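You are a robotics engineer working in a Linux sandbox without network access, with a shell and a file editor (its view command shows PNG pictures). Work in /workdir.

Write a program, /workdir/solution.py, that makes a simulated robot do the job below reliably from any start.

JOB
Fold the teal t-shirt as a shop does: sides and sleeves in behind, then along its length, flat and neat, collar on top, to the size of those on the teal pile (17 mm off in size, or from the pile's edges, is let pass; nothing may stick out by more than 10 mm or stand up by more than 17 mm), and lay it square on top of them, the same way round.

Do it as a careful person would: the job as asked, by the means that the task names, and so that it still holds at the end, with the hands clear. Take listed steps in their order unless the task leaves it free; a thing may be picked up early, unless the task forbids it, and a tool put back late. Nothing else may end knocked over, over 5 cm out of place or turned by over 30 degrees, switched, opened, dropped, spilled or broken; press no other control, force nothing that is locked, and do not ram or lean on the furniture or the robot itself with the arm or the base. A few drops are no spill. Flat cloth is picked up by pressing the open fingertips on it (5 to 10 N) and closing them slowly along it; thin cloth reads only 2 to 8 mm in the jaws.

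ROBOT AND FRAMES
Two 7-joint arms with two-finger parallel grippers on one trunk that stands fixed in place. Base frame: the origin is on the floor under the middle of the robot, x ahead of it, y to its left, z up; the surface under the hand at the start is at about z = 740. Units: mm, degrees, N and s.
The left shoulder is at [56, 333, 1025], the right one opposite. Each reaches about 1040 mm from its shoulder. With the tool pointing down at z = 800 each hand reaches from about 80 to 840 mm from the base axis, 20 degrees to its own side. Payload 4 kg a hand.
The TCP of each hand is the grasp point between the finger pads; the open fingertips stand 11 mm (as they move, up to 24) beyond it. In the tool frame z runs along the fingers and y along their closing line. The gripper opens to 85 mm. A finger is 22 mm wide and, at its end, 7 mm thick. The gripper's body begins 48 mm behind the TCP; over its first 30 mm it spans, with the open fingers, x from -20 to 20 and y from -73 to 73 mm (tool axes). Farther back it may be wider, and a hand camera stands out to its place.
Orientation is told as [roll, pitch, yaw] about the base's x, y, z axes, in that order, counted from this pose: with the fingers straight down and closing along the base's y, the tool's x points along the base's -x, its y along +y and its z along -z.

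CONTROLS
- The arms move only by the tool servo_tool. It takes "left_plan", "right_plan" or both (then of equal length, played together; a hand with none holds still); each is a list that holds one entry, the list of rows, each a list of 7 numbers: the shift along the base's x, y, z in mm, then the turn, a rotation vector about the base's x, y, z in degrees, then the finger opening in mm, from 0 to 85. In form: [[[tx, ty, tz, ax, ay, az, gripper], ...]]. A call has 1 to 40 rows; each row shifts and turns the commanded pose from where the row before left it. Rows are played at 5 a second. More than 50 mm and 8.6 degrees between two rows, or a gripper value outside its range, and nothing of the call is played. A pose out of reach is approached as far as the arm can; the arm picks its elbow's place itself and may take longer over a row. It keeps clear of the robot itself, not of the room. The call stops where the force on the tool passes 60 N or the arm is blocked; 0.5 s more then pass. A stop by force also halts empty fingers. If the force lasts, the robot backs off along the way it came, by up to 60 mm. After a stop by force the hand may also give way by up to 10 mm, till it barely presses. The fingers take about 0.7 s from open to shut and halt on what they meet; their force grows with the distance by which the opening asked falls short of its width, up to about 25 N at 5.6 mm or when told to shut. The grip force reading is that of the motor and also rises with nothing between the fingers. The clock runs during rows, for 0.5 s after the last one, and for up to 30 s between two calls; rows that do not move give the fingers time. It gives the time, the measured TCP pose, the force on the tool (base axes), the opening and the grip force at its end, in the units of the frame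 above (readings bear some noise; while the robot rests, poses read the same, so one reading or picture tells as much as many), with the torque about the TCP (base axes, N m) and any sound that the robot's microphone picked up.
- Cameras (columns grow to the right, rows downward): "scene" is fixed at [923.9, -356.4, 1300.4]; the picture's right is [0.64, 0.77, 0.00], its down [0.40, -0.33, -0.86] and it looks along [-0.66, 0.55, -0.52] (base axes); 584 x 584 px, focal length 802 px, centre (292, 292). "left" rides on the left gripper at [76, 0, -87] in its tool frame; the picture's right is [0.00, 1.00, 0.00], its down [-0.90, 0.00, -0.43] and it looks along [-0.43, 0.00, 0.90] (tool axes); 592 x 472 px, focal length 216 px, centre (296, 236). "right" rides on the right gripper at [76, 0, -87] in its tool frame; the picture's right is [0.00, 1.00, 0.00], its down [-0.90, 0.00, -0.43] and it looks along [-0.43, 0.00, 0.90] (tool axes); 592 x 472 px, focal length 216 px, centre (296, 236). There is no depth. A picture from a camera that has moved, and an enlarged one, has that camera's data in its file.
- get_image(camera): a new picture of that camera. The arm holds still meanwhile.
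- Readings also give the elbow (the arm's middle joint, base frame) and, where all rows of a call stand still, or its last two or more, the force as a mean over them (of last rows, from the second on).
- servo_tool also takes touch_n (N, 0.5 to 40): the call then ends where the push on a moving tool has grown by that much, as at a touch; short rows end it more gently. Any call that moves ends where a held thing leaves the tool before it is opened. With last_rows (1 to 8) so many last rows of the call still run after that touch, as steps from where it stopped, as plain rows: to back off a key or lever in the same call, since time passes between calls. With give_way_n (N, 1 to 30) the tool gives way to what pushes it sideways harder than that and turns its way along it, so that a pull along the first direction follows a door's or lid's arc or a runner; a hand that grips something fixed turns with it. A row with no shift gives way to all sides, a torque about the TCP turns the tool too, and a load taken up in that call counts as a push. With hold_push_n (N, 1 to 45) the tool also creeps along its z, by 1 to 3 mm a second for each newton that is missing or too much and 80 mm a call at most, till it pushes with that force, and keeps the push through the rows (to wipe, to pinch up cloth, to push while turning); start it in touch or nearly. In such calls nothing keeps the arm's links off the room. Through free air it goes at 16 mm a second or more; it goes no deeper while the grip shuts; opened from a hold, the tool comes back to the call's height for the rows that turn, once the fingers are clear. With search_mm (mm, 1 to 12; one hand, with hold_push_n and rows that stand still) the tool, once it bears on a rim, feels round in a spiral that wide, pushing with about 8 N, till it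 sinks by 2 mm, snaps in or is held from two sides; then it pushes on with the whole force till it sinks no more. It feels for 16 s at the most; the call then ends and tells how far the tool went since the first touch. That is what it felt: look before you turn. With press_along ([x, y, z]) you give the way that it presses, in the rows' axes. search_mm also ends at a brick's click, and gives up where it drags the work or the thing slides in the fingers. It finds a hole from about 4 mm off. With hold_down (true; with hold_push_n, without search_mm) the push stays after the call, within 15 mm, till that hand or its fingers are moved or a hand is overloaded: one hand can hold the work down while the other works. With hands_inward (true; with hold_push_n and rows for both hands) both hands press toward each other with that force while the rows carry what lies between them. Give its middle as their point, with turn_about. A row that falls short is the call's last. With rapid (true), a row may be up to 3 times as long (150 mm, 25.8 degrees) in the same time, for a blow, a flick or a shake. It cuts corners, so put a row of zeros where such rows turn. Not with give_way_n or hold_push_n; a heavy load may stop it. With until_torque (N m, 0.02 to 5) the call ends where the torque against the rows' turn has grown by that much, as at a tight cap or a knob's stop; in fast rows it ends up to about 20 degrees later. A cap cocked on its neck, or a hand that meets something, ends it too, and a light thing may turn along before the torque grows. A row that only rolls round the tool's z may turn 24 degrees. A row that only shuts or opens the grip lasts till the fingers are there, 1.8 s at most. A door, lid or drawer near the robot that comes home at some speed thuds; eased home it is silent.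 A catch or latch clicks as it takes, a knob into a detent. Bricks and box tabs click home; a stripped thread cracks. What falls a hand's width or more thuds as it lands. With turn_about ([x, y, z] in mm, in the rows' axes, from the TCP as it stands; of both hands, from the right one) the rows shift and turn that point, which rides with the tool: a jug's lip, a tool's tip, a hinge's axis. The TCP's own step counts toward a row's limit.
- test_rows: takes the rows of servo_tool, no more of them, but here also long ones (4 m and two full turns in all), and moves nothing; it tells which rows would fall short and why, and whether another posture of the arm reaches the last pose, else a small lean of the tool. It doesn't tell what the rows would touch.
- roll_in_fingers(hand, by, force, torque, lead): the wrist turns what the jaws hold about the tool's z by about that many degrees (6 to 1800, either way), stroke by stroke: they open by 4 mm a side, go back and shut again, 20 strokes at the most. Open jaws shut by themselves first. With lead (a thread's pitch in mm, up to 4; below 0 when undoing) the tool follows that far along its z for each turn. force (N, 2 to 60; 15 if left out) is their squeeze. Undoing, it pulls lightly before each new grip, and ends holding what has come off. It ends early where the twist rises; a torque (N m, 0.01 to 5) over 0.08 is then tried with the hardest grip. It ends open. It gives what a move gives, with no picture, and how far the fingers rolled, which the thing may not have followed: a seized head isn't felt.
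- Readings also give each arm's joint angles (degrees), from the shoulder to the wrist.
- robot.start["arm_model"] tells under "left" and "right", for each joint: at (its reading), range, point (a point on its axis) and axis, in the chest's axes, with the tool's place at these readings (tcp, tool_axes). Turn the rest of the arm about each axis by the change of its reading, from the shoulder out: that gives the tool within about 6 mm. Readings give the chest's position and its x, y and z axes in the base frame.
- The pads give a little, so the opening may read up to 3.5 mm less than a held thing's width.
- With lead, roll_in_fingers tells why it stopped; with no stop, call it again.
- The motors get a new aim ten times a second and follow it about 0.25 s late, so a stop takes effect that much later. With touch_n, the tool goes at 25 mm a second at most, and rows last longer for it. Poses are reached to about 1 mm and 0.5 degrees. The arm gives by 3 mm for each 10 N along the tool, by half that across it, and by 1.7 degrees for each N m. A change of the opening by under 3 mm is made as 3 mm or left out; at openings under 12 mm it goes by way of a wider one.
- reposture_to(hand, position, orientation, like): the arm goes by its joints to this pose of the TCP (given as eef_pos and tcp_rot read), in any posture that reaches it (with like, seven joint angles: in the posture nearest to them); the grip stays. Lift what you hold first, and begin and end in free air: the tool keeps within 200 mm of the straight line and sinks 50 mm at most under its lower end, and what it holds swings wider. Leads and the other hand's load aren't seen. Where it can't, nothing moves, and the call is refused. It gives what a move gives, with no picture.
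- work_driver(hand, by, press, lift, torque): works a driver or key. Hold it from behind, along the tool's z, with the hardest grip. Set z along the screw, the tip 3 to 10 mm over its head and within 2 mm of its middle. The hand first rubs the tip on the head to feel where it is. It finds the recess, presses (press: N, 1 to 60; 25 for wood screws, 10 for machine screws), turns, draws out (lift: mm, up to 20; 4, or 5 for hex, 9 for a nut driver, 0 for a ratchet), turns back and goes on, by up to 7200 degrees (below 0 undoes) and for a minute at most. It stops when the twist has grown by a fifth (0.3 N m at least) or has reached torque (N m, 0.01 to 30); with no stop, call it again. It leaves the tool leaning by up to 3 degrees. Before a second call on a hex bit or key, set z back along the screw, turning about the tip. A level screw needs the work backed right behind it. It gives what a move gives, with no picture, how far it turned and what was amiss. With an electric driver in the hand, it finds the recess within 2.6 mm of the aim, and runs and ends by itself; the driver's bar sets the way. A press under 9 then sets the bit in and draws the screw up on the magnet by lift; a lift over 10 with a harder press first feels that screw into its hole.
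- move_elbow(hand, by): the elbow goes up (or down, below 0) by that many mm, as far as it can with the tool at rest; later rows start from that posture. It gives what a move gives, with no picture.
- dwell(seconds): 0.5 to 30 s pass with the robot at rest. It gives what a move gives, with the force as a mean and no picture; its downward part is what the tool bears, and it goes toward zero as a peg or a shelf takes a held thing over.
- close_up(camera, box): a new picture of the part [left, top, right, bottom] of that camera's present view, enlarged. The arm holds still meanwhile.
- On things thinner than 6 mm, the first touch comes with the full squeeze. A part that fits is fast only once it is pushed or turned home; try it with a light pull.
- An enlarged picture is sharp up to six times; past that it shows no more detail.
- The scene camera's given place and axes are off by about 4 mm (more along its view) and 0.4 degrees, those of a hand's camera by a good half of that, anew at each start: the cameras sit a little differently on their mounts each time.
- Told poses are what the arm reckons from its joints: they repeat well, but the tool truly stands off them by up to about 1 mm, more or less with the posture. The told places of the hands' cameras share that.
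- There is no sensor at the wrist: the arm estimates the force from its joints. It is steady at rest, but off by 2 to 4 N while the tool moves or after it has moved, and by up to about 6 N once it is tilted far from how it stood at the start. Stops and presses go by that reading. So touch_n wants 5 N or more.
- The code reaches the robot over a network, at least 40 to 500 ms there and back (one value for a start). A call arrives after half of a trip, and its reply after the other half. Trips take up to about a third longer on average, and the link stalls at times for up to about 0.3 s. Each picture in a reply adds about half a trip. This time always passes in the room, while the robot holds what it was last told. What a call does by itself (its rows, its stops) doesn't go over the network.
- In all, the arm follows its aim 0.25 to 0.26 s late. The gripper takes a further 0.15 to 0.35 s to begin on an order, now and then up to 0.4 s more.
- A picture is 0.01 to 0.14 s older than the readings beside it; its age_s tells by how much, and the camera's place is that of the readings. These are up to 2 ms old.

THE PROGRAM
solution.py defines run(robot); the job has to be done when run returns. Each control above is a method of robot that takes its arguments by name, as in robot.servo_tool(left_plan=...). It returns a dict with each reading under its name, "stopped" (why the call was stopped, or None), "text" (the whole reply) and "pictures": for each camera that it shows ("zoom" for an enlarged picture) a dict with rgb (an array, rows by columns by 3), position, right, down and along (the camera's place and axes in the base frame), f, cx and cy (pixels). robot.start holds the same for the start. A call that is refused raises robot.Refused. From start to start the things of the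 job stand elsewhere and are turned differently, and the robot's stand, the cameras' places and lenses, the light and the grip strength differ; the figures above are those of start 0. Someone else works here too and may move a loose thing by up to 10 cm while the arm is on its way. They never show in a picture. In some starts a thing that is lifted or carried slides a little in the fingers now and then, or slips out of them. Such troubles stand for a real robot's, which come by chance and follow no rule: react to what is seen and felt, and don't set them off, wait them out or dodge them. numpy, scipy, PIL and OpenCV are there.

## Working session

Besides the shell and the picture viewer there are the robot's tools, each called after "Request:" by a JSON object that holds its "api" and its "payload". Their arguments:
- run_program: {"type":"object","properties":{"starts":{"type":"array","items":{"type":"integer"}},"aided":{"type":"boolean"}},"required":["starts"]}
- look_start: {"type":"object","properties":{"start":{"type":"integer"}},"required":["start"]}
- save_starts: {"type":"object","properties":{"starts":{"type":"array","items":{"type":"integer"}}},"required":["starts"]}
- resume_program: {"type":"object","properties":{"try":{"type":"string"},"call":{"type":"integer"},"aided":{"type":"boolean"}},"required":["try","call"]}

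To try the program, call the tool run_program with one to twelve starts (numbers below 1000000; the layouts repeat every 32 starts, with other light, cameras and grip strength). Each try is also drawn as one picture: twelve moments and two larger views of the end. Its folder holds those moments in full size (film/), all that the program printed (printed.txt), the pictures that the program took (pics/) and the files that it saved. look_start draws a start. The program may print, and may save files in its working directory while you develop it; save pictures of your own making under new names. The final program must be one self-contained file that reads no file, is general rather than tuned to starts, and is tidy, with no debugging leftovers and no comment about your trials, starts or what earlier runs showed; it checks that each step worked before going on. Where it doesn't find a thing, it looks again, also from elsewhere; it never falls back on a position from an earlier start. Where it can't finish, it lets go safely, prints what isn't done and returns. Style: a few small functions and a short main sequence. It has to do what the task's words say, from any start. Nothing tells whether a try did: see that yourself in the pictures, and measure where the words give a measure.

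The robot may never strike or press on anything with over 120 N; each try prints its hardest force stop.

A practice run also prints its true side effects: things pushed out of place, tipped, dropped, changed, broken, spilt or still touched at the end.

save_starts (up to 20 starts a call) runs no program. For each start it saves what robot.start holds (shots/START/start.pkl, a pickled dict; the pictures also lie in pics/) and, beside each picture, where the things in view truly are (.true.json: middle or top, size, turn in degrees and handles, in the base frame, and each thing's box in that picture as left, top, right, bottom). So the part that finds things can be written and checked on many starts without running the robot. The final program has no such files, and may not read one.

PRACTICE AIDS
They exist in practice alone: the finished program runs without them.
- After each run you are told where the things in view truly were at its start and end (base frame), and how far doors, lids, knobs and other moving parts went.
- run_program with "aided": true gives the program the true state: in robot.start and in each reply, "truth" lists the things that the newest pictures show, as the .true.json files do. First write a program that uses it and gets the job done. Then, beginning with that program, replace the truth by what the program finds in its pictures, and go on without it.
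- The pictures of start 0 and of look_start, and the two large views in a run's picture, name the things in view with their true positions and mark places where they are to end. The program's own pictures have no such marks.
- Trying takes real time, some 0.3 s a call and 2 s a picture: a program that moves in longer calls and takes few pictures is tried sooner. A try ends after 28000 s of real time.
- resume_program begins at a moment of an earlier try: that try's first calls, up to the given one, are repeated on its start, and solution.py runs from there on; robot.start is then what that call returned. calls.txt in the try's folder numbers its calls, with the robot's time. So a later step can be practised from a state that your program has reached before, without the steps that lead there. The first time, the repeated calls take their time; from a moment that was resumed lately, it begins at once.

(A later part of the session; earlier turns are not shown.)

View /tmp/o.jpg

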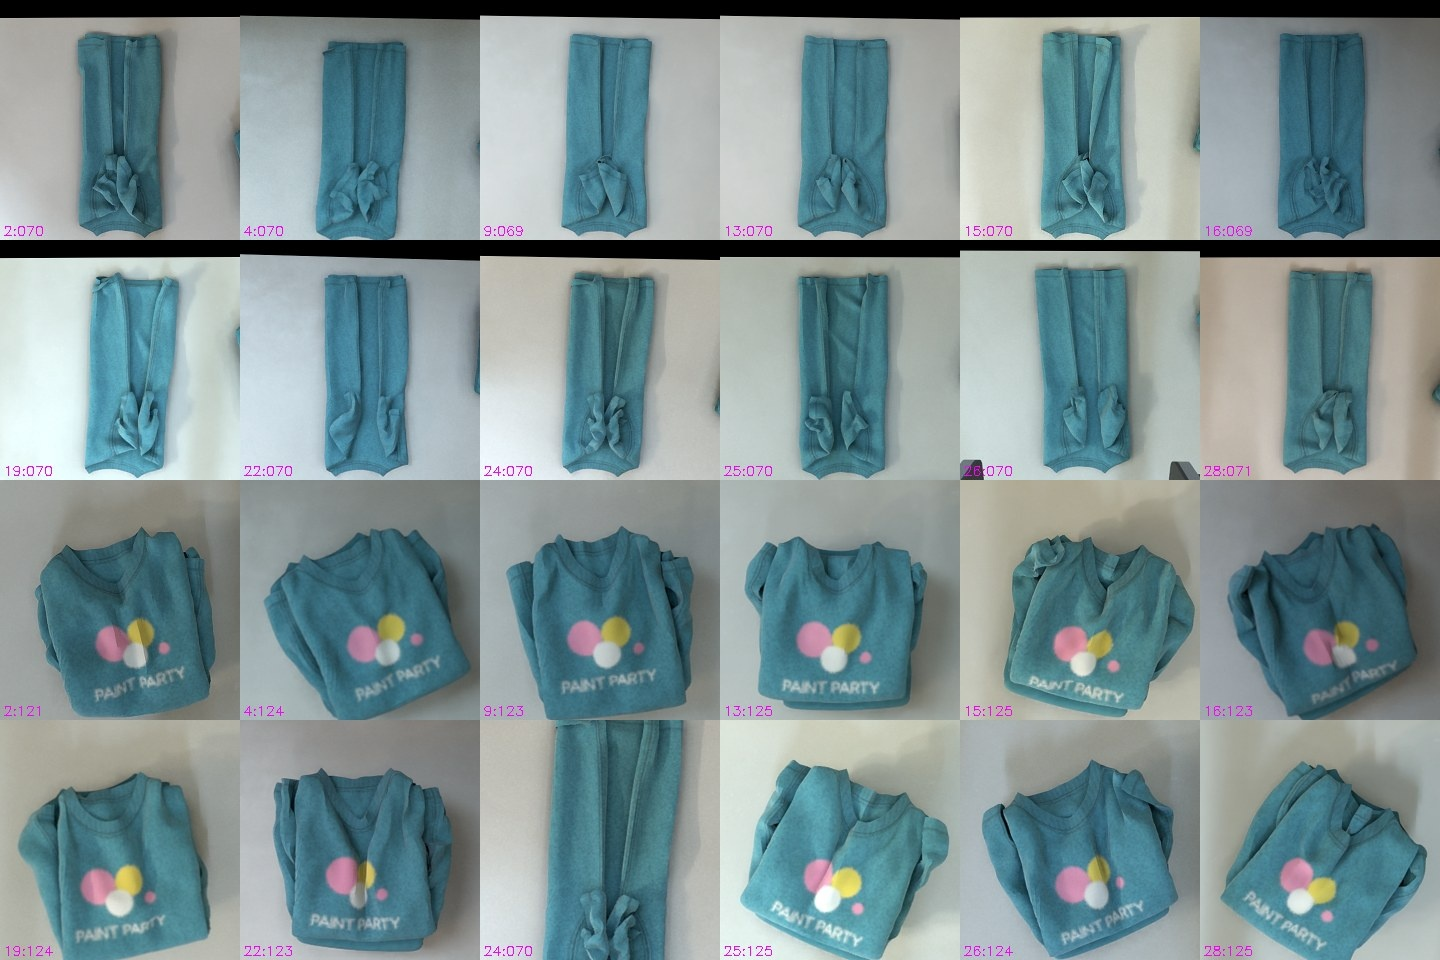

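```bash
cd /workdir; P=1 W=6 python3 dev/w.py 018_start2,018_start9,018_start13 230; sed -n '/^length/,/SHOT/p' runs/018_start9/log.txt | cut -c1-125 | head -16
```

```text
length 424.9 415,59 410,-64 46,65 46,-64
53[126|1056] L 757,34,33,-2,t24 F1,-0,0 g68.4/0 e250 R 747,-89,32,-2,t25 F1,-1,0 g68.4/0 e-270 
54[128|1076] L 758,35,-1,-2,t24 F-3,3,6 g69.9/3 e244 R 748,-89,-0,-2,t25 F-0,-2,5 g68.8/1 e-266 
55[132|1140] L 761,32,-0,-2,t25 F-0,2,7 g3.6/23 e248 R 751,-86,0,-2,t25 F1,-1,7 g4.0/23 e-267 
56[133|1169] L 759,31,4,-2,t24 F-0,0,-0 g3.6/23 e248 R 750,-87,6,-2,t25 F1,-0,-1 g4.0/23 e-267 
59[139|1267] L 388,50,17,-156,t31 F-0,-1,2 g3.2/23 e450 R 384,-79,18,153,t31 F2,0,1 g3.6/23 e-470 
62[142|1304] L 388,51,22,-167,t18 F-0,1,2 g74.5/0 e373 R 383,-79,23,163,t18 F1,-0,1 g74.5/0 e-390 
63[144|1338] L 388,51,4,-167,t18 F-1,1,2 g74.5/0 e369 R 383,-79,4,163,t18 F0,-0,1 g74.5/0 e-385 
64[148|1421] L 387,44,3,-167,t19 F0,-7,7 g8.4/22 e371 R 384,-71,3,163,t18 F4,8,7 g7.6/13 e-384 
65[149|1440] L 385,45,11,-167,t19 F-0,-8,1 g8.4/22 e371 R 381,-73,11,163,t18 F2,7,-2 g7.2/13 e-386 
68[154|1578] L 556,43,277,-2,t29 F0,-9,1 g6.8/19 e360 R 553,-81,276,-2,t29 F2,8,-0 g7.2/12 e-368 
70[157|1632] L 438,-243,278,7,t25 F1,-9,-0 g6.8/19 e170 R 453,-374,277,7,t5 F-0,9,-1 g8.0/13 e-391 
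71[158|1649] R 453,-374,277,7,t5 F-0,9,-0 g8.0/14 e-391  right hand out of reach, approached as far as the arm can: row 1
72[162|1755] L 601,-327,75,7,t32 F-1,-5,1 g6.8/19 e50 R 617,-454,72,7,t22 F-2,5,2 g7.6/13 e-511 
73[164|1789] L 603,-320,181,7,t31 F0,-2,-1 g39.5/0 e58 R 617,-460,183,6,t22 F0,-2,-1 g40.9/0 e-478 
74[168|1801] L 399,333,380,0,t9 F-0,0,1 g85.1/0 e333 R 485,-397,320,-1,t9 F1,-2,-1 g85.1/0 e-372 
```

View /tmp/o.jpg

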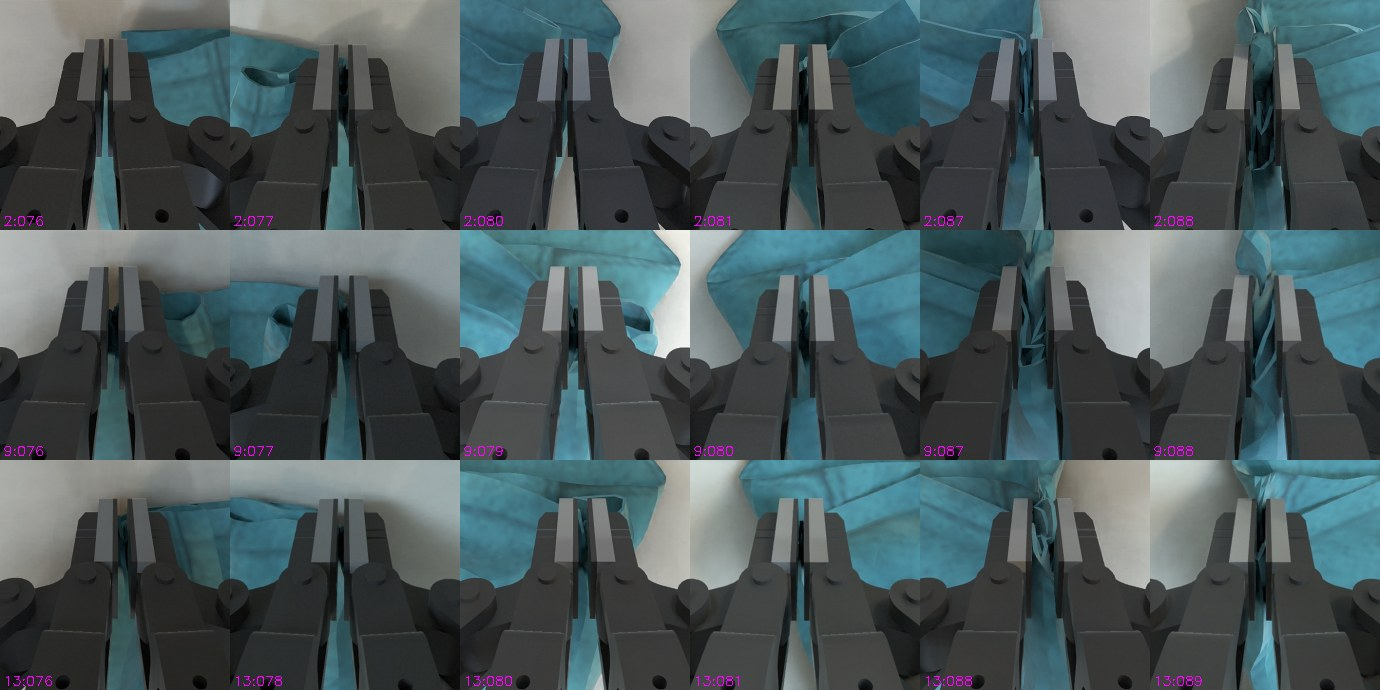

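```bash
cd /workdir && cat dev/core.py
```

```text
"""Fold the teal t-shirt as a shop does and lay it square on the pile.

Places on the table are complex numbers x + iy (base frame, mm); heights count from the table top.
"""
from collections import namedtuple

import cv2
import numpy as np
from scipy.spatial import cKDTree
from scipy.spatial.transform import Rotation as Rot

HANDS = ("left", "right")
SIGN = {"left": 1, "right": -1}
SHOULDER = {"left": 58 + 333j, "right": 58 - 333j}
SHOULDER_Z, UPPER_ARM, FOREARM, HAND = 1025, 421, 314, 309
TABLE_Z, PILE_HEIGHT = 740, 62
OPEN, JAWS = 85, 30
LENGTH, WIDTH = 223, 183

# Half outline of a shirt on the pile: along it toward the collar + i * across.
COLLAR = [-16, -12 + 28j, 49j, -12 + 62j, -27 + 95j, -36 + 113j]
FOLDED = [97, 100 + 28j, 108 + 49j, 96 + 61j, 87 + 86j, 70 + 90j, -60 + 85j, -104 + 81j, -109 + 50j, -110]


class Trouble(Exception):
    """A step did not work."""


class Frame(namedtuple("Frame", "origin axis")):
    """A place and a unit direction on the table."""

    def __call__(self, local):
        return self.origin + self.axis * local

    def local(self, place):
        return (place - self.origin) / self.axis


Grip = namedtuple("Grip", "place side lean")


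def unit(degrees):
    return np.exp(1j * np.radians(degrees))


def heading(vector):
    return np.degrees(np.angle(vector))


def wrap(degrees):
    return (degrees + 180) % 360 - 180


def xy(places):
    return np.stack([np.real(places), np.imag(places)], -1)


# ---------------------------------------------------------------- arms
# A pose: x, y and height of the fingertips, heading of the camera's side, lean (x, y), opening.

def tool_turn(side, lean):
    return Rot.from_rotvec([lean.imag, -lean.real, 0], degrees=True) * Rot.from_euler("z", side + 180, degrees=True)


def tcp(pose):
    """The TCP's position and turn at a pose."""
    turn = tool_turn(pose[3], complex(*pose[4:6]))
    x, y, z = turn.apply(np.diag([-1, 1, -1]))
    length = np.interp(pose[6], [20, 40, 60, 85], [24.2, 22.5, 18.7, 10.7])
    drop = -z[2] * length + 11 * abs(x[2]) + (pose[6] / 2 + 7) * abs(y[2])
    tip = z * length - x * 11 * np.clip(4 * x[2], -1, 1)
    return np.array([pose[0] - tip[0], pose[1] - tip[1], TABLE_Z + pose[2] + drop]), turn


def strain(hand, pose):
    """How far a pose lies outside the arm's easy range; 0 within it."""
    position, turn = tcp(pose)
    fingers = turn.apply([0, 0, -1])
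    wrist = position - HAND * fingers - [*xy(SHOULDER[hand]), SHOULDER_Z]
    d = np.linalg.norm(wrist)
    if not 290 < d < 700:
        return max(d - 700, 290 - d) + 1
    along = (UPPER_ARM ** 2 - FOREARM ** 2 + d * d) / (2 * d)
    up = np.array([0, 0, 1]) - wrist * wrist[2] / d ** 2
    elbow = wrist * along / d + up / np.linalg.norm(up) * np.sqrt(UPPER_ARM ** 2 - along ** 2)
    return max(0, np.degrees(np.arccos((wrist - elbow) @ fingers / FOREARM)) - 106)


def pose(hand, place, height, opening, side, lean=0, level=False):
    """The reachable pose nearest to the wished lean. If level, it leans only across the jaws' closing line."""
    way = unit(side if level else heading(place - SHOULDER[hand]))
    leans = lean + np.array(sorted(range(-60, 90, 3), key=abs)) * way
    return min((np.array([*xy(place), height, side, *xy(lean), opening]) for lean in leans if abs(lean) < 88),
               key=lambda p: strain(hand, p))


def rows_between(start, goal, count):
    steps = [tcp(start + (goal - start) * i / count) for i in range(count + 1)]
    return np.array([[*(b[0] - a[0]), *(b[1] * a[1].inv()).as_rotvec(degrees=True), goal[6]]
                     for a, b in zip(steps, steps[1:])])


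class Arms:
    """The robot with its newest readings."""

    def __init__(self, robot):
        self.robot, self.state = robot, dict(robot.start)
        self.opening = {h: OPEN if self.state[h + "_finger_gap"] > 60 else JAWS if self.state[h + "_finger_gap"] > 20 else 0 for h in HANDS}

    def call(self, tool, **arguments):
        reply = getattr(self.robot, tool)(**arguments)
        self.state.update(reply)
        return reply

    def play(self, rows, **options):
        self.opening.update({h: r[-1][6] for h, r in rows.items()})
        return self.call("servo_tool", **{h + "_plan": [np.array(r, float).tolist()] for h, r in rows.items()}, **options)

    def here(self, hand):
        """The hand's present pose; its heading counts on past half a turn, as the wrist does."""
        position = np.array(self.state[hand + "_eef_pos"])
        turn = Rot.from_euler("xyz", self.state[hand + "_tcp_rot"], degrees=True)
        fingers = turn.apply([0, 0, -1])
        lean = unit(heading(complex(*fingers[:2]))) * np.degrees(np.arccos(np.clip(-fingers[2], -1, 1)))
        side = heading(complex(*(tool_turn(-180, lean).inv() * turn).apply([-1, 0, 0])[:2]))
        wrist = self.state[hand + "_joint angles"][6] * (-1 if hand == "left" else 1)
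        about = heading(complex(*position[:2]) - SHOULDER[hand]) + wrist
        result = np.array([0, 0, 0, about + wrap(side - about), *xy(lean), self.opening[hand]])
        result[:3] = position - tcp(result)[0]
        return result

    def place(self, hand):
        return complex(*self.here(hand)[:2])

    def move(self, ways, step=45, **options):
        """Take the hands together through their lists of poses; tell why they were stopped, if so."""
        start, rows = {h: self.here(h) for h in ways}, {h: [] for h in ways}
        for goals in zip(*ways.values()):
            goal = dict(zip(ways, goals))
            for count in range(1, 200):
                part = {h: rows_between(start[h], goal[h], count) for h in ways}
                every = np.vstack(list(part.values()))
                if np.linalg.norm(every[:, :3], axis=1).max() < step and np.linalg.norm(every[:, 3:6], axis=1).max() < 8.4:
                    break
            for h in ways:
                rows[h] += part[h].tolist()
            start = goal
        for i in range(0, len(rows[h]), 40):
            stopped = self.play({h: rows[h][i:i + 40] for h in ways}, **options)["stopped"]
            if stopped:
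                return stopped

    def rise(self, hands, by):
        self.move({h: [self.here(h) + [0, 0, by, 0, 0, 0, 0]] for h in hands})

    def picture(self, hand):
        return self.call("get_image", camera=hand)["pictures"][hand]


# ---------------------------------------------------------------- seeing

def pixels(picture, places, height):
    ray = np.concatenate([xy(places), np.full((*np.shape(places), 1), TABLE_Z + height)], -1) - picture["position"]
    depth = np.maximum(ray @ picture["along"], 1)
    return [(picture[c] - .5 + picture["f"] * (ray @ picture[axis]) / depth).astype(np.float32)
            for c, axis in (("cx", "right"), ("cy", "down"))]


def colours(picture, places, height):
    """The colours seen at a grid of places; black where the fingers or the picture's rim hide them."""
    rgb = cv2.GaussianBlur(picture["rgb"].astype(np.float32), (0, 0), .6)
    rgb[262:, :222] = rgb[262:, 370:] = rgb[370:] = 0
    return cv2.remap(rgb, *pixels(picture, places, height), cv2.INTER_LINEAR)


def grid(frame, half, pitch):
    steps = np.arange(-half, half + 1, pitch)
    return frame(steps[:, None] + 1j * steps)


def inks(rgb):
    """Masks of the teal cloth and of its pink and yellow print, with the table taken as grey."""
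    light = rgb.sum(-1)
    table = np.median(rgb[light >= np.percentile(light[light > 0], 55)], axis=0)
    r, g, b = np.moveaxis(rgb / table + .01, -1, 0)
    teal = (2 * r < .68 * (g + b)) & (g > .75 * b) & (g > .15)
    pink = (r > 1.25 * g) & (b > 1.08 * g) & (r > .4)
    yellow = (g > 1.45 * b) & (r > g) & (r > .5)
    return teal, pink | yellow


def contours(mask):
    mask = cv2.morphologyEx(mask.astype(np.uint8), cv2.MORPH_OPEN, np.ones((3, 3)))
    found = cv2.findContours(mask, cv2.RETR_EXTERNAL, cv2.CHAIN_APPROX_NONE)[0]
    return sorted((c for c in found if cv2.contourArea(c) > 2500), key=cv2.contourArea, reverse=True)


def along(points, pitch):
    """Evenly spaced points round a polygon."""
    ring = np.append(points, points[0])
    way = np.append(0, np.cumsum(abs(np.diff(ring))))
    return np.interp(np.arange(0, way[-1], pitch), way, ring)


def mirrored(half):
    return along(np.append(half, np.conj(half[-2:0:-1])), 6)


def fit(model, edge, headings=range(0, 360, 30)):
    """The frame in which a model outline lies best on an edge, and their mean distance."""
    tree, best = cKDTree(xy(edge)), (None, np.inf)
    for angle in headings:
        frame = Frame(edge.mean() - unit(angle) * model.mean(), unit(angle))
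        for reach in np.geomspace(80, 6, 45):
            distance, index = tree.query(xy(frame(model)))
            weights = (1 + (distance / reach) ** 2) ** -2
            ours, theirs = np.average(model, weights=weights), np.average(edge[index], weights=weights)
            axis = unit(heading(np.sum(weights * (edge[index] - theirs) * np.conj(model - ours))))
            frame = Frame(theirs - axis * ours, axis)
        best = min(best, (frame, np.minimum(distance, 20).mean()), key=lambda b: b[1])
    return best


def sharpest_corners(edge):
    """Grips just inside the two sharpest corners of an outline that lie well apart."""
    edge = along(edge, 2)
    ahead, behind = (np.roll(edge, k) - edge for k in (-16, 16))
    turn = heading(ahead / -behind)
    turn *= np.sign(turn.sum())
    first = turn.argmax()
    second = np.where(abs(edge - edge[first]) > 130, turn, -180).argmax()
    return [edge[i] + d * unit(heading(ahead[i] + behind[i])) for i, d in zip(sorted((first, second), key=lambda i: -edge[i].imag), (21, 18))]


def strongest_border(pictures, origin, headings, half, distances):
    """The straight border, bright to dark as seen from the origin, as a frame that points across it."""
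    best = (-1, None)
    for angle in headings:
        places = origin + unit(angle) * (distances[:, None] + 1j * np.linspace(-half, half, 41))
        drops = []
        for picture in pictures:
            light = colours(picture, places, 0).mean(-1)
            seen = np.roll(light, -3, 0)[3:] > 0
            drops.append(np.clip(np.log((light[:-3] + 5) / (light[3:] + 5)), -.5, .5) * seen)
        score = np.max(drops, 0).mean(1)
        best = max(best, (score.max(), Frame(origin + unit(angle) * distances[score.argmax() + 2], unit(angle))), key=lambda b: b[0])
    return best[1]


def look_pose(hand, place, height, side=0):
    return pose(hand, place - 60 * unit(side), height - 110, OPEN, side, 9 * unit(side), True)


def rest_pose(hand):
    return pose(hand, 400 + 1j * SHOULDER[hand].imag, 380, OPEN, 0, 9, True)


def look(arms, hand, place, height, side=0):
    other = HANDS[hand == "left"]
    arms.move({hand: [look_pose(hand, place, height, side)], other: [rest_pose(other)]})
    return arms.picture(hand)


def cloth(picture, centre, height, pile=None):
    """The outline of the teal thing nearest to a place, the pile left out, and whether its print shows."""
    places = grid(Frame(centre, 1), 390, 1.5)
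    teal, ink = inks(colours(picture, places, height))
    if pile:
        hidden = np.zeros(picture["rgb"].shape[:2], np.uint8)
        rim = np.vstack([np.stack(pixels(picture, pile(mirrored(FOLDED) * 1.13), z), -1) for z in (0, PILE_HEIGHT)])
        cv2.fillConvexPoly(hidden, cv2.convexHull(rim.round().astype(np.int32)), 1)
        teal &= cv2.remap(hidden, *pixels(picture, places, height), cv2.INTER_NEAREST) == 0
    found = contours(teal)
    if not found:
        raise Trouble("no teal cloth in view")
    nearest = max(found, key=lambda c: cv2.pointPolygonTest(c, (len(places) / 2,) * 2, True))
    inside = cv2.fillConvexPoly(np.zeros(teal.shape, np.uint8), cv2.convexHull(nearest), 1) > 0
    ink &= inside
    mask = cv2.morphologyEx((teal & inside | ink).astype(np.uint8), cv2.MORPH_CLOSE, cv2.getStructuringElement(cv2.MORPH_ELLIPSE, (11, 11)))
    columns, rows = contours(mask)[0][:, 0].T
    return places[rows, columns], ink.sum() > 200


def find_pile(arms, place, side):
    edge, _ = cloth(look(arms, "right", place, 430, side), place, PILE_HEIGHT - 9)
    return fit(mirrored(FOLDED), edge[abs(edge - place) < 200])


def survey(arms):
    """Find the table's front and left edges, the pile and the loose shirt."""
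    for hand in HANDS:
        goal = pose(hand, 380 + .75j * SHOULDER[hand].imag, 440, OPEN, 0, 6, True)
        position, turn = tcp(goal)
        arms.call("reposture_to", hand=hand, position=position.tolist(),
                  orientation=turn.as_euler("xyz", degrees=True).tolist(), like=[15, 5, 0, 95, 0, 75, -15])
    pictures = [arms.picture(h) for h in HANDS]
    places = grid(Frame(500, 1), 900, 5)
    things = []
    for picture in pictures[::-1]:
        teal = inks(colours(picture, places, 40))[0].astype(np.uint8)
        mask = cv2.morphologyEx(cv2.medianBlur(teal, 3), cv2.MORPH_CLOSE, np.ones((11, 11)))
        depth = 5 * cv2.distanceTransform(mask, cv2.DIST_L2, 5)
        while True:
            for place in things:
                depth[abs(places - place) < 170] = 0
            if depth.max() < 35:
                break
            things.append(places.flat[depth.argmax()])
    if len(things) < 2:
        raise Trouble("the shirt and the pile are not both in view")
    things = sorted(things[:2], key=np.imag)
    front = strongest_border(pictures, things[1], np.arange(120, 241.), 350, np.arange(120, 480, 3.))
    table = Frame(front.origin, -front.axis)
    left = strongest_border(pictures, table(120), [heading(table.axis) + 90], 90, np.arange(200, 900, 3.))
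    return table, left, things


def extreme(edge, direction):
    return edge[(edge * np.conj(direction)).real.argmax()]


def side_at(edge, s, k):
    """Where an outline's left (k = 1) or right side lies at a place along it."""
    return k * (k * edge.imag[abs(edge.real - s) <= max(4, abs(edge.real - s).min())]).max()


def end_at(edge, t, way):
    """Where an outline's far (way = 1) or near end lies at a place across it."""
    return side_at(1j * np.conj(edge), t, way)


def corner(edge, way, k, back, inset):
    """A place just inside an outline's corner."""
    t = side_at(edge, extreme(edge, way + k * 1j).real - way * back, k) - k * inset
    s = end_at(edge, t - 8 * k, way) - way * back
    return s + 1j * (side_at(edge, s, k) - k * inset)


def middle(edge, s):
    return s + .5j * (side_at(edge, s, 1) + side_at(edge, s, -1))


def collar_frame(edge, work):
    """The frame of a shirt that lies with its collar toward the robot: from between the neck's peaks to the hem."""
    local = work.local(edge)
    hem = middle(local, local.real.max() - 45)
    body = local[abs(local.imag - hem.imag) < 125]
    line = -np.append(np.conj(COLLAR[:0:-1]), COLLAR)
    model = along(np.append(line, line[-2:0:-1]), 5)
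    neck = fit(model, body[body.real < body.real.min() + 45], (-10, 10))[0].origin
    return Frame(work(neck), work.axis * unit(heading(hem - neck)))


# ---------------------------------------------------------------- handling cloth

def holds(arms, hand):
    return arms.state[hand + "_finger_gap"] > .6


def press(arms, openings, height, force):
    """Lower the fingertips from a height till they bear on the table."""
    arms.play({h: [[0, 0, (10 - height) / 3, 0, 0, 0, gap]] * 3 + [[.02, 0, 0, 0, 0, 0, gap]] * 7 for h, gap in openings.items()},
              hold_push_n=force, press_along=[0, 0, -1])


def pinch(arms, grips, height=22, opening=JAWS, approach=100):
    """Press the open fingertips on the cloth and shut them along it; an empty hand tries again."""
    if len(grips) > 1 and abs(grips["left"].place - grips["right"].place) < 120:
        raise Trouble("the grips are too close together")

    def above(hand, z, gap):
        return pose(hand, grips[hand].place, z, gap, *grips[hand][1:], level=True)

    arms.move({h: [above(h, z, opening) for z in ((height + approach, height) if approach else (height,) * 4)] for h in grips})
    empty = list(grips)
    for gap in (opening, opening + 10, opening + 20):
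        press(arms, dict.fromkeys(empty, min(gap, OPEN)), height, 7)
        arms.play({h: [[.02, 0, 0, 0, 0, 0, 0]] * 5 for h in empty}, hold_push_n=7, press_along=[0, 0, -1])
        arms.rise(empty, 12)
        peek(arms, empty)
        empty = [h for h in grips if not holds(arms, h)]
        if not empty:
            return
        arms.move({h: [above(h, height, min(gap + 10, OPEN))] * 4 for h in empty})
    raise Trouble("the fingers did not catch the cloth")


def let_go(arms, hands, opening=JAWS, back=35):
    """Open the jaws where they are, draw them back off the cloth and lift them."""
    ways = {}
    for hand in hands:
        here = arms.here(hand)
        here[6] = opening
        step = -tcp(here)[1].apply([0, 0, -back])
        ways[hand] = [here] * 4 + [here + [*step, 0, 0, 0, 0], here + [*step[:2], 110, 0, 0, 0, 0]]
    arms.move(ways)


def together(*steps):
    return {h: [step[h] for step in steps] for h in steps[0]}


def pair(frame, s, z, half, tilt=0, inward=0, turn=0, upright=90):
    """Poses of both shut hands, side by side on a frame's axis; the right one leans no more than upright allows."""
    leans = {"left": tilt - 1j * inward, "right": tilt + 1j * min(inward, upright)}
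    return {h: pose(h, frame(s + 1j * half * k), z, 0, heading(frame.axis) - turn * k, leans[h] * frame.axis) for h, k in SIGN.items()}


def side_grip(frame, place, k, inward=5, turn=0, tilt=10):
    """Jaws astride the left (k = 1) or right side of the cloth."""
    return Grip(frame(place), heading(frame.axis) - turn * k, (tilt - 1j * inward * k) * frame.axis)


def stretch(arms, frame, half, turn):
    """Lift what both hands hold and draw them apart till it is taut; tell half their distance."""
    arms.rise(HANDS, 300)
    arms.move(together(pair(frame, 240, 450, half, 24, 8, turn)))
    arms.move(together(pair(frame, 240, 450, 240, 24, 8, turn)), step=5.1, touch_n=5)
    return abs(arms.place("left") - arms.place("right")) / 2 - 5


def open_heap(arms, work, places):
    """Lift the heap by two corners and draw it down toward the robot."""
    places = dict(zip(HANDS, sorted(places, key=lambda p: -work.local(p).imag)))
    grips = {}
    for hand, other in zip(HANDS, HANDS[::-1]):
        side, across, tilt = heading(places[hand] - SHOULDER[hand]), places[other] - places[hand], 18
        if abs(across) < 210:
            side, tilt = heading(across) + np.clip(wrap(side - heading(across)), -45, 45), 24
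        grips[hand] = Grip(places[hand], side, tilt * unit(side))
    pinch(arms, grips, 26)
    half = stretch(arms, work, max(abs(across) / 2 - 10, 100), 18)
    arms.move(together(*(pair(work, s, z, half, 22, 8, 18) for s, z in ((480, 370), (400, 275), (145, 22), (100, 5)))))
    let_go(arms, HANDS)


def spread(arms, work, edge):
    """Lift the shirt by its far corners and draw it down away from the robot."""
    places = {h: corner(edge, 1, k, 14, 10) for h, k in SIGN.items()}
    pinch(arms, {h: side_grip(work, places[h], k) for h, k in SIGN.items()}, 22, 36)
    half = stretch(arms, work, abs(places["left"] - places["right"]) / 2 - 15, 0)
    way = ((-20, 460, 10), (-20, 440, 10), (50, 350, 10), (375, 25, 30), (425, 5, 30))
    arms.move(together(*(pair(work, s, z, half, 15, inward) for s, z, inward in way)))
    let_go(arms, HANDS)


def turn_over(arms, grips, goals, landing, bows=None):
    """Carry what the hands hold in an arc to their goals, turning them as the cloth turns."""
    ways = {h: [] for h in grips}
    for angle in np.radians([30, 60, 90, 120, 150, 180]):
        share = (1 - np.cos(angle)) / 2
        for hand in grips:
            place, side, lean = (a + (b - a) * share for a, b in zip(grips[hand], goals[hand]))
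            height = .42 * abs(goals[hand].place - grips[hand].place) * np.sin(angle) + landing * share
            ways[hand].append(pose(hand, place, height, 0, side, lean + (bows[hand] * np.sin(angle) if bows else 0)))
    arms.move(ways, step=30)


def fold_side(arms, shirt, edge, far):
    """Fold one side with its sleeve over the back."""
    k, near = SIGN[far], HANDS[far == "left"]
    hem = corner(edge, 1, k, 14, 10)
    cuff = V["cs"] + 1j * (side_at(edge, V["cs"], k) - 12 * k)
    say("side", k, hem, cuff)
    ahead, lean = heading(shirt.axis), 25 * unit(25 * k) * shirt.axis
    grips = {far: side_grip(shirt, hem, k), near: Grip(shirt(cuff), ahead + 25 * k, lean)}
    goals = {far: side_grip(shirt, np.conj(hem) + 1j * k * (WIDTH + 25), k, -25),
             near: Grip(shirt(np.conj(cuff) + 1j * k * (WIDTH + V["cuff"])), ahead - V["yaw"] * k, (15 + 20j * k) * shirt.axis)}
    pinch(arms, grips, 28, 38)
    turn_over(arms, grips, goals, 8)
    let_go(arms, HANDS)


def fold_length(arms, strip, edge):
    """Fold the hem's half over on the collar's, and take all layers at both sides of the open end."""
    hem, depth = end_at(edge, 0, 1), V["d"]
    back = 2 * LENGTH - hem + 11 + 14
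    starts = {h: corner(edge, 1, k, 14, depth) for h, k in SIGN.items()}
    ends = {h: back + 1j * (side_at(edge, back, k) - depth * k) for h, k in SIGN.items()}
    say("length", hem, *starts.values(), *ends.values())
    grips = {h: side_grip(strip, starts[h], k, 14, 0, 20) for h, k in SIGN.items()}
    pinch(arms, grips, 32, 2 * depth + 20)
    turn_over(arms, grips, {h: side_grip(strip, ends[h], k, 24, 155, -20) for h, k in SIGN.items()}, 18,
              {h: -10j * k * strip.axis for h, k in SIGN.items()})
    peek(arms, HANDS)
    pinch(arms, {h: side_grip(strip, ends[h], k, V["lean"], 165, -15) for h, k in SIGN.items()}, 22, 2 * depth + 26, 0)
    return Frame(strip(sum(ends.values()) / 2), strip.axis), abs(ends["left"] - ends["right"]) / 2, back


def stack(arms, packet, half, back, pile):
    """Turn the packet over in the air and draw it down on the pile."""
    top, end = PILE_HEIGHT, LENGTH / 2 - back
    lift = ((25, 70, -12, 140), (90, 150, -5, 105), (150, 215, 0, 65), (170, top + 215, 5, 0))
    arms.move(together(*(pair(packet, s, z, half, tilt, 27, turn) for s, z, tilt, turn in lift)), step=30)
    arms.picture("scene")
    arms.move(together(pair(Frame(pile(0) + 100j, pile.axis), -100, top + 215, half, 0, 25, 0, 5)), step=35)
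    arms.call("move_elbow", hand="right", by=100)
    lay = ((-125, 215, 0), (-125, 180, 0), (-85, 130, 5), (end - 30, 28, 18), (end, 10, 20))
    arms.move(together(*(pair(pile, s, top + z, half, tilt, 25, 0, 10) for s, z, tilt in lay)), step=25)
    let_go(arms, HANDS, 40, V["back"])


def pat(arms, frame, places, base):
    """Press the cloth flat at these places with the right hand's open fingertips."""
    for place in places:
        arms.move({"right": [pose("right", frame(place), base + 48, 60, heading(frame.axis), 0, True)]})
        press(arms, {"right": 60}, 48, 12)
        for _ in range(3):
            here = arms.here("right")
            here[2] = base + 48
            if not arms.move({"right": [here]}):
                break
```

```bash
cd /workdir && cat dev/hooks.py dev/m5.py dev/r1.py dev/mk.sh dev/sum.py dev/w.py dev/tab.py; ls runs | tail -30
```

```text
# ================================================================ dev hooks
import time
T0 = time.time()
LOG = open("log.txt", "w")
V = {}
KEYS = @KEYS@


def say(*a):
    print(*[(f"{x.real:.0f},{x.imag:.0f}" if isinstance(x, complex) else f"{x:.1f}" if isinstance(x, float) else x) for x in a], file=LOG, flush=True)


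def start_no(robot):
    p = np.array(robot.start["left_eef_pos"])
    return KEYS[min(KEYS, key=lambda k: np.linalg.norm(p - k))]


_call = Arms.call
NCALL = [0]


def call(self, tool, **a):
    rep = _call(self, tool, **a)
    NCALL[0] += 1
    s = self.state
    i = lambda v: ",".join(f"{x:.0f}" for x in v)
    if tool not in ("get_image", "close_up"):
        def one(h):
            q = self.here(h)
            return f"{h[0].upper()} {i(q[:4])},t{np.hypot(*q[4:6]):.0f} F{i(s[h+'_wrist_force'])} g{s[h+'_finger_gap']}/{s[h+'_gripper_force']:.0f} e{s[h+'_elbow'][1]:.0f}"
        say(f"{NCALL[0]}[{s['clock']:.0f}|{time.time()-T0:.0f}]", *(one(h) for h in HANDS if h + "_plan" in a or a.get("hand") == h), "STOP " + str(s["stopped"])[:60] if s["stopped"] else "",
            *[l[:170] for l in s["text"].split("\n") if "reach" in l or "sound" in l or "clear" in l])
    return rep


Arms.call = call


def shot(arms, hand, picture, centre, r, tag="", z=0):
    u, v = pixels(picture, centre + r * np.array([1 + 1j, 1 - 1j, -1 + 1j, -1 - 1j]), z)
    box = np.clip([[u.min(), v.min()], [u.max(), v.max()]], 0, [592, 472]).astype(int)
    arms.call("close_up", camera=hand, box=box.ravel().tolist())
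    t = [t for t in arms.state.get("truth") or [] if t["name"] == "teal t-shirt"]
    say("  SHOT", NCALL[0], tag, *([np.array(t[0]["own_corners"] + [t[0]["neck"]]).astype(int).tolist(), t[0]["top_z"], t[0]["lies_open"]] if t else []))


def peek(arms, hands):
    if V.get("peek"):
        for h in hands:
            arms.call("close_up", camera=h, box=[206, 230, 386, 374])


def run(robot):
    try:
        main(robot)
    except Exception as e:
        import traceback; say(traceback.format_exc()); print("EXC", repr(e)[:80])


def main(robot):
    arms = Arms(robot)
    n = start_no(robot)
    i = [2, 4, 9, 13, 15, 16, 19, 22, 24, 25, 26, 28].index(n)
    V.update(d=[12, 18, 24][i % 3], lean=[10, 20][i // 3 % 2], yaw=[25, -10][i // 6], cuff=[10, 25][i % 2], cs=[115, 140][i // 2 % 2], back=[0, 25][i // 4 % 2])
    say(V)
    table, left, things = survey(arms)
    side = heading(table.axis)
    pile, err = find_pile(arms, things[0], side)
    say("pile", pile.origin, heading(pile.axis), err)
    robot_at = table.local(0)
    t = max(robot_at.imag, table.local(pile(mirrored(FOLDED))).imag.max() + 245)
    t = min(t, table.local(left.origin).imag - 240)
    work = Frame(table(max(25, robot_at.real + 290) + 1j * t), table.axis)
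    say("work", work.origin)
    pic = look(arms, "left", things[1], 420, side)
    edge, _ = cloth(pic, things[1], 12, pile)
    open_heap(arms, work, sharpest_corners(edge))

    def view(tag, z=5):
        pic = look(arms, "left", work(225), 540, side)
        edge, face = cloth(pic, work(225), z, pile)
        shot(arms, "left", pic, work(225), 260, f"{tag} face {face}")
        return edge

    spread(arms, work, work.local(view("lay1")))
    edge = view("lay2")
    shirt = collar_frame(edge, work)
    say("shirt", shirt.origin, heading(shirt.axis))
    fold_side(arms, shirt, shirt.local(edge), "left")
    edge = view("side1", 9)
    q = shirt.local(edge)
    a, b = (s + 1j * side_at(q, s, 1) for s in (70, 370))
    say("left edge", a, b)
    line = Frame(shirt(a), shirt.axis * unit(heading(b - a)))
    shirt = Frame(line(-70 - .5j * WIDTH), line.axis)
    fold_side(arms, shirt, shirt.local(edge), "right")
    pile, err = find_pile(arms, pile.origin, side)
    say("pile", pile.origin, heading(pile.axis), err)
    edge = view("side2", 9)
    q = shirt.local(edge)
    say("widths", *[f"{side_at(q, s, 1):.0f}/{side_at(q, s, -1):.0f}" for s in (45, 100, 160, 220, 300, 390)], q.real.min(), q.real.max())
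    a, b = middle(q, 70), middle(q, 370)
    line = Frame(shirt(a), shirt.axis * unit(heading(b - a)))
    strip = Frame(line(line.local(edge).real.min()), line.axis)
    V["peek"] = True
    stack(arms, *fold_length(arms, strip, strip.local(edge)), pile)

    def result(tag):
        pic = look(arms, "right", pile.origin, 430, side)
        shot(arms, "right", pic, pile.origin, 190, tag, 70)
        q = pile.local(cloth(pic, pile.origin, 72)[0])
        say("END", q.real.min(), q.real.max(), q.imag.min(), q.imag.max())
    result("laid")
    pat(arms, pile, [-85 + 45j, -85 - 45j, 55 - 45j, 55 + 45j, -15], PILE_HEIGHT)
    result("patted")


def pat(arms, places, side, opening, force=20, height=30):
    arms.move({h: [pose(h, p, height, opening, side[h], 12 * unit(side[h]))] for h, p in places.items()})
    arms.play({h: [[0, 0, -(height - 8) / 2, 0, 0, 0, opening]] * 2 + [[.02, 0, 0, 0, 0, 0, opening]] * 5 for h in places}, hold_push_n=force, press_along=[0, 0, -1])
    for _ in range(3):
        if not arms.move({h: [np.r_[arms.here(h)[:2], height, arms.here(h)[3:]]] for h in places}):
            break


def main(robot):
    arms = Arms(robot)
    strip = Frame(498 + 88j, 1)
    pile = Frame(487 - 295j, unit(11.4))
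    side = {"left": -90, "right": 90}
    arms.move(together(pair(strip, 170, 150, 80, 0, 12, 90)))
    for s, both in ((165, 1), (141, 0), (69, 1), (45, 0), (-27, 1), (-51, 0), (-123, 1), (-147, 0)):
        pat(arms, {h: strip(s + 1j * (82 if k == 1 else -78)) for h, k in SIGN.items() if both or k == 1}, side, 41)
    arms.rise(HANDS, 100)
    pic = look(arms, "left", strip(30), 540, 0)
    shot(arms, "left", pic, strip(30), 260, "patted")
    half = 76
    pinch(arms, {h: Grip(strip(1j * half * k), -90 * k, -24j * k) for h, k in SIGN.items()}, 28)
    top = PILE_HEIGHT
    arms.move(together(*(pair(f, s, z, half, 0, 21, 90) for f, s, z in ((strip, 60, 90), (strip, 150, 220), (strip, 130, top + 260), (pile, 135, top + 260)))), step=35)
    arms.picture("scene")
    arms.move(together(*(pair(pile, s, top + z, half, 0, 21, 90) for s, z in ((135, 225), (85, 170), (-60, 38), (-102, 12)))), step=25)
    let_go(arms, HANDS)
    pic = look(arms, "right", pile.origin, 430, 0)
    shot(arms, "right", pic, pile.origin, 190, "end", 70)
    q = pile.local(cloth(pic, pile.origin, 72)[0])
    say("END", q.real.min(), q.real.max(), q.imag.min(), q.imag.max())
#!/bin/bash
# mk.sh main.py -> solution.py with dev hooks
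cd /workdir; python3 - "$1" <<'P'
import sys,pickle
K={tuple(int(round(x)) for x in pickle.load(open(f'shots/{s}/start.pkl','rb'))['left_eef_pos']):s for s in range(32)}
open('solution.py','w').write(open('dev/core.py').read()+open('dev/hooks.py').read().replace('@KEYS@',repr(K))+open(sys.argv[1]).read())
P
python3 -m py_compile solution.py
import sys,glob,re
for r in sorted(glob.glob(f'/workdir/runs/{sys.argv[1]}_*'),key=lambda r:int(r.split('start')[-1])):
    L=open(r+'/log.txt').read().split('\n')
    out=[r.split('start')[-1], re.sub(r"['{} ]","",L[0])]
    for l in L:
        if l.startswith('widths'): out.append('W '+' '.join(str(int(x.split('/')[0])-int(x.split('/')[1])) for x in l.split()[1:7]))
        elif 'SHOT' in l and any(t in l for t in ('side2','laid','patted')): out.append('z'+l.split()[-2][:3])
        elif l.startswith('END'): out.append('E '+' '.join(f'{float(x):.0f}' for x in l.split()[1:]))
        elif 'STOP' in l and 'force on the tool ch' not in l and 'held thing' not in l: out.append('!'+l.split('[')[0]+l.split('STOP')[1][18:70])
        elif l.startswith('NOTE'): out.append(l[5:])
    print(' | '.join(out))
# w.py <try prefix> [size] [first zoom] [last]: one row per start, its zoom pictures as top views
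import sys; sys.path.insert(0,'/workdir/dev')
from tools import *
runs=sorted([r for p in sys.argv[1].split(',') for r in glob.glob('/workdir/runs/'+p+('' if 'start' in p else '_*'))],key=lambda r:(r.split('_start')[0],int(r.split('start')[-1])))
N=int(sys.argv[2]) if len(sys.argv)>2 else 300
sel=eval('np.s_['+sys.argv[3]+']') if len(sys.argv)>3 else np.s_[:]
cols=[]
for r in runs:
    fs=[f for f in sorted(glob.glob(r+'/pics/*zoom.png')) if (json.load(open(f[:-4]+'.json'))['position'][2]<1000)==bool(os.environ.get('P'))][sel]
    col=[]
    for f in fs:
        c=loadpic(f); h,w=c['rgb'].shape[:2]; Z=float(os.environ.get('Z',745))
        m=back(c,[w/2,h/2],Z); R=float(os.environ.get('R',0)) or np.linalg.norm(back(c,[w/2,0],Z)-back(c,[w/2,h],Z))/2
        xr=(m[0]-R,m[0]+R); yr=(m[1]-R,m[1]+R)
        im=ortho(c,Z,xr,yr,R/N)[:2*N,:2*N]
        if os.environ.get('P'): im=c['rgb'][:,60:532]
        im=cv2.resize((255*(im/255.)**.8).astype('uint8'),(N,N),interpolation=cv2.INTER_AREA)
        if os.environ.get('G'): im=grid(im,xr,yr,2*R/N,50)
        cv2.putText(im,r.split('start')[-1]+':'+os.path.basename(f)[:3],(3,N-5),0,.45,(255,0,255),1)
        col.append(im)
    cols.append(col)
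n=max(map(len,cols)); B=np.zeros((N,N,3),'uint8')
if os.environ.get('W'): mont([i for c in cols for i in c],int(os.environ['W']),'/tmp/o.jpg')
else: mont([(c[k] if k<len(c) else B) for k in range(n) for c in cols],len(cols),'/tmp/o.jpg')
import sys; sys.path.insert(0,'/workdir/dev')
from tools import *
def unit(deg): return np.array([np.cos(np.radians(deg)), np.sin(np.radians(deg))])
def sample(pics,P):
    out=np.full(P.shape[:-1],np.nan)
    for c in pics:
        uv,z=proj(c,np.concatenate([P,np.full_like(P[...,:1],740)],-1))
        g=cv2.GaussianBlur(c['rgb'].astype('f').mean(2),(3,3),0)
        v=cv2.remap(g,uv[...,0].astype('f')-.5,uv[...,1].astype('f')-.5,cv2.INTER_LINEAR)
        ok=(z>0)&(uv[...,0]>1)&(uv[...,0]<590)&(uv[...,1]>1)&(uv[...,1]<258)
        out=np.where(ok&np.isnan(out),v,out)
    return out
def edge(pics,o,heads,half,dists):
    best=(-1,)
    for a in heads:
        P=o+dists[:,None,None]*unit(a)+np.linspace(-half,half,41)[None,:,None]*unit(a+90)
        I=np.log(sample(pics,P)+5)
        d=I[:-3]-I[3:]
        sc=np.nan_to_num(np.clip(d,-.5,.5)).mean(1)
        k=sc.argmax()
        if sc[k]>best[0]: best=(sc[k],a,dists[k+1]+1.5)
    return best
if __name__=='__main__':
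  out=[]
  for s in range(32):
    st=pickle.load(open(f'shots/{s}/start.pkl','rb'))
    T=json.load(open(sorted(glob.glob(f'shots/{s}/pics/*scene.true.json'))[0]))
    T=T if isinstance(T,list) else T.get('things',T)
    for f in glob.glob(f'shots/{s}/pics/*t.true.json'):
        t=json.load(open(f)); T=T+(t if isinstance(t,list) else t.get('things',t))
    heap=np.array([t for t in T if t['name']=='teal t-shirt'][0]['centre'][:2])
    pl=max([t for t in T if t['name']=='folded teal t-shirt'],key=lambda t:t['centre'][2])
    pics=[st['pictures'][h] for h in ('left','right')]
    sc,a,d=edge(pics,heap,np.arange(120,241,1.),350,np.arange(120,450,3.))
    e=heap+d*unit(a)
    sc2,a2,d2=edge(pics,e-120*unit(a),[a-90],90,np.arange(250,800,3.))
    l=e+d2*unit(a2)
    print(s,'heap',heap.astype(int),'pile',np.array(pl['centre'][:2]).astype(int),int(pl.get('yaw',pl.get('turn',0))+90),'edge',a-180,int(e@unit(a-180)),'%.2f'%sc,'left',int(l@unit(a2)),'%.2f'%sc2)
    out.append((s,heap,pl['centre'][:2],pl.get('yaw',0)+90,a-180,e@unit(a-180),l@unit(a2)))
  pickle.dump(out,open('dev/layouts.pkl','wb'))
013_start28
013_start4
013_start9
014_start13
014_start15
014_start16
014_start19
014_start2
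014_start22
014_start24
014_start25
014_start26
014_start28
014_start4
014_start9
015_start2
016_start2
017_start2
018_start13
018_start15
018_start16
018_start19
018_start2
018_start22
018_start24
018_start25
018_start26
018_start28
018_start4
018_start9
```

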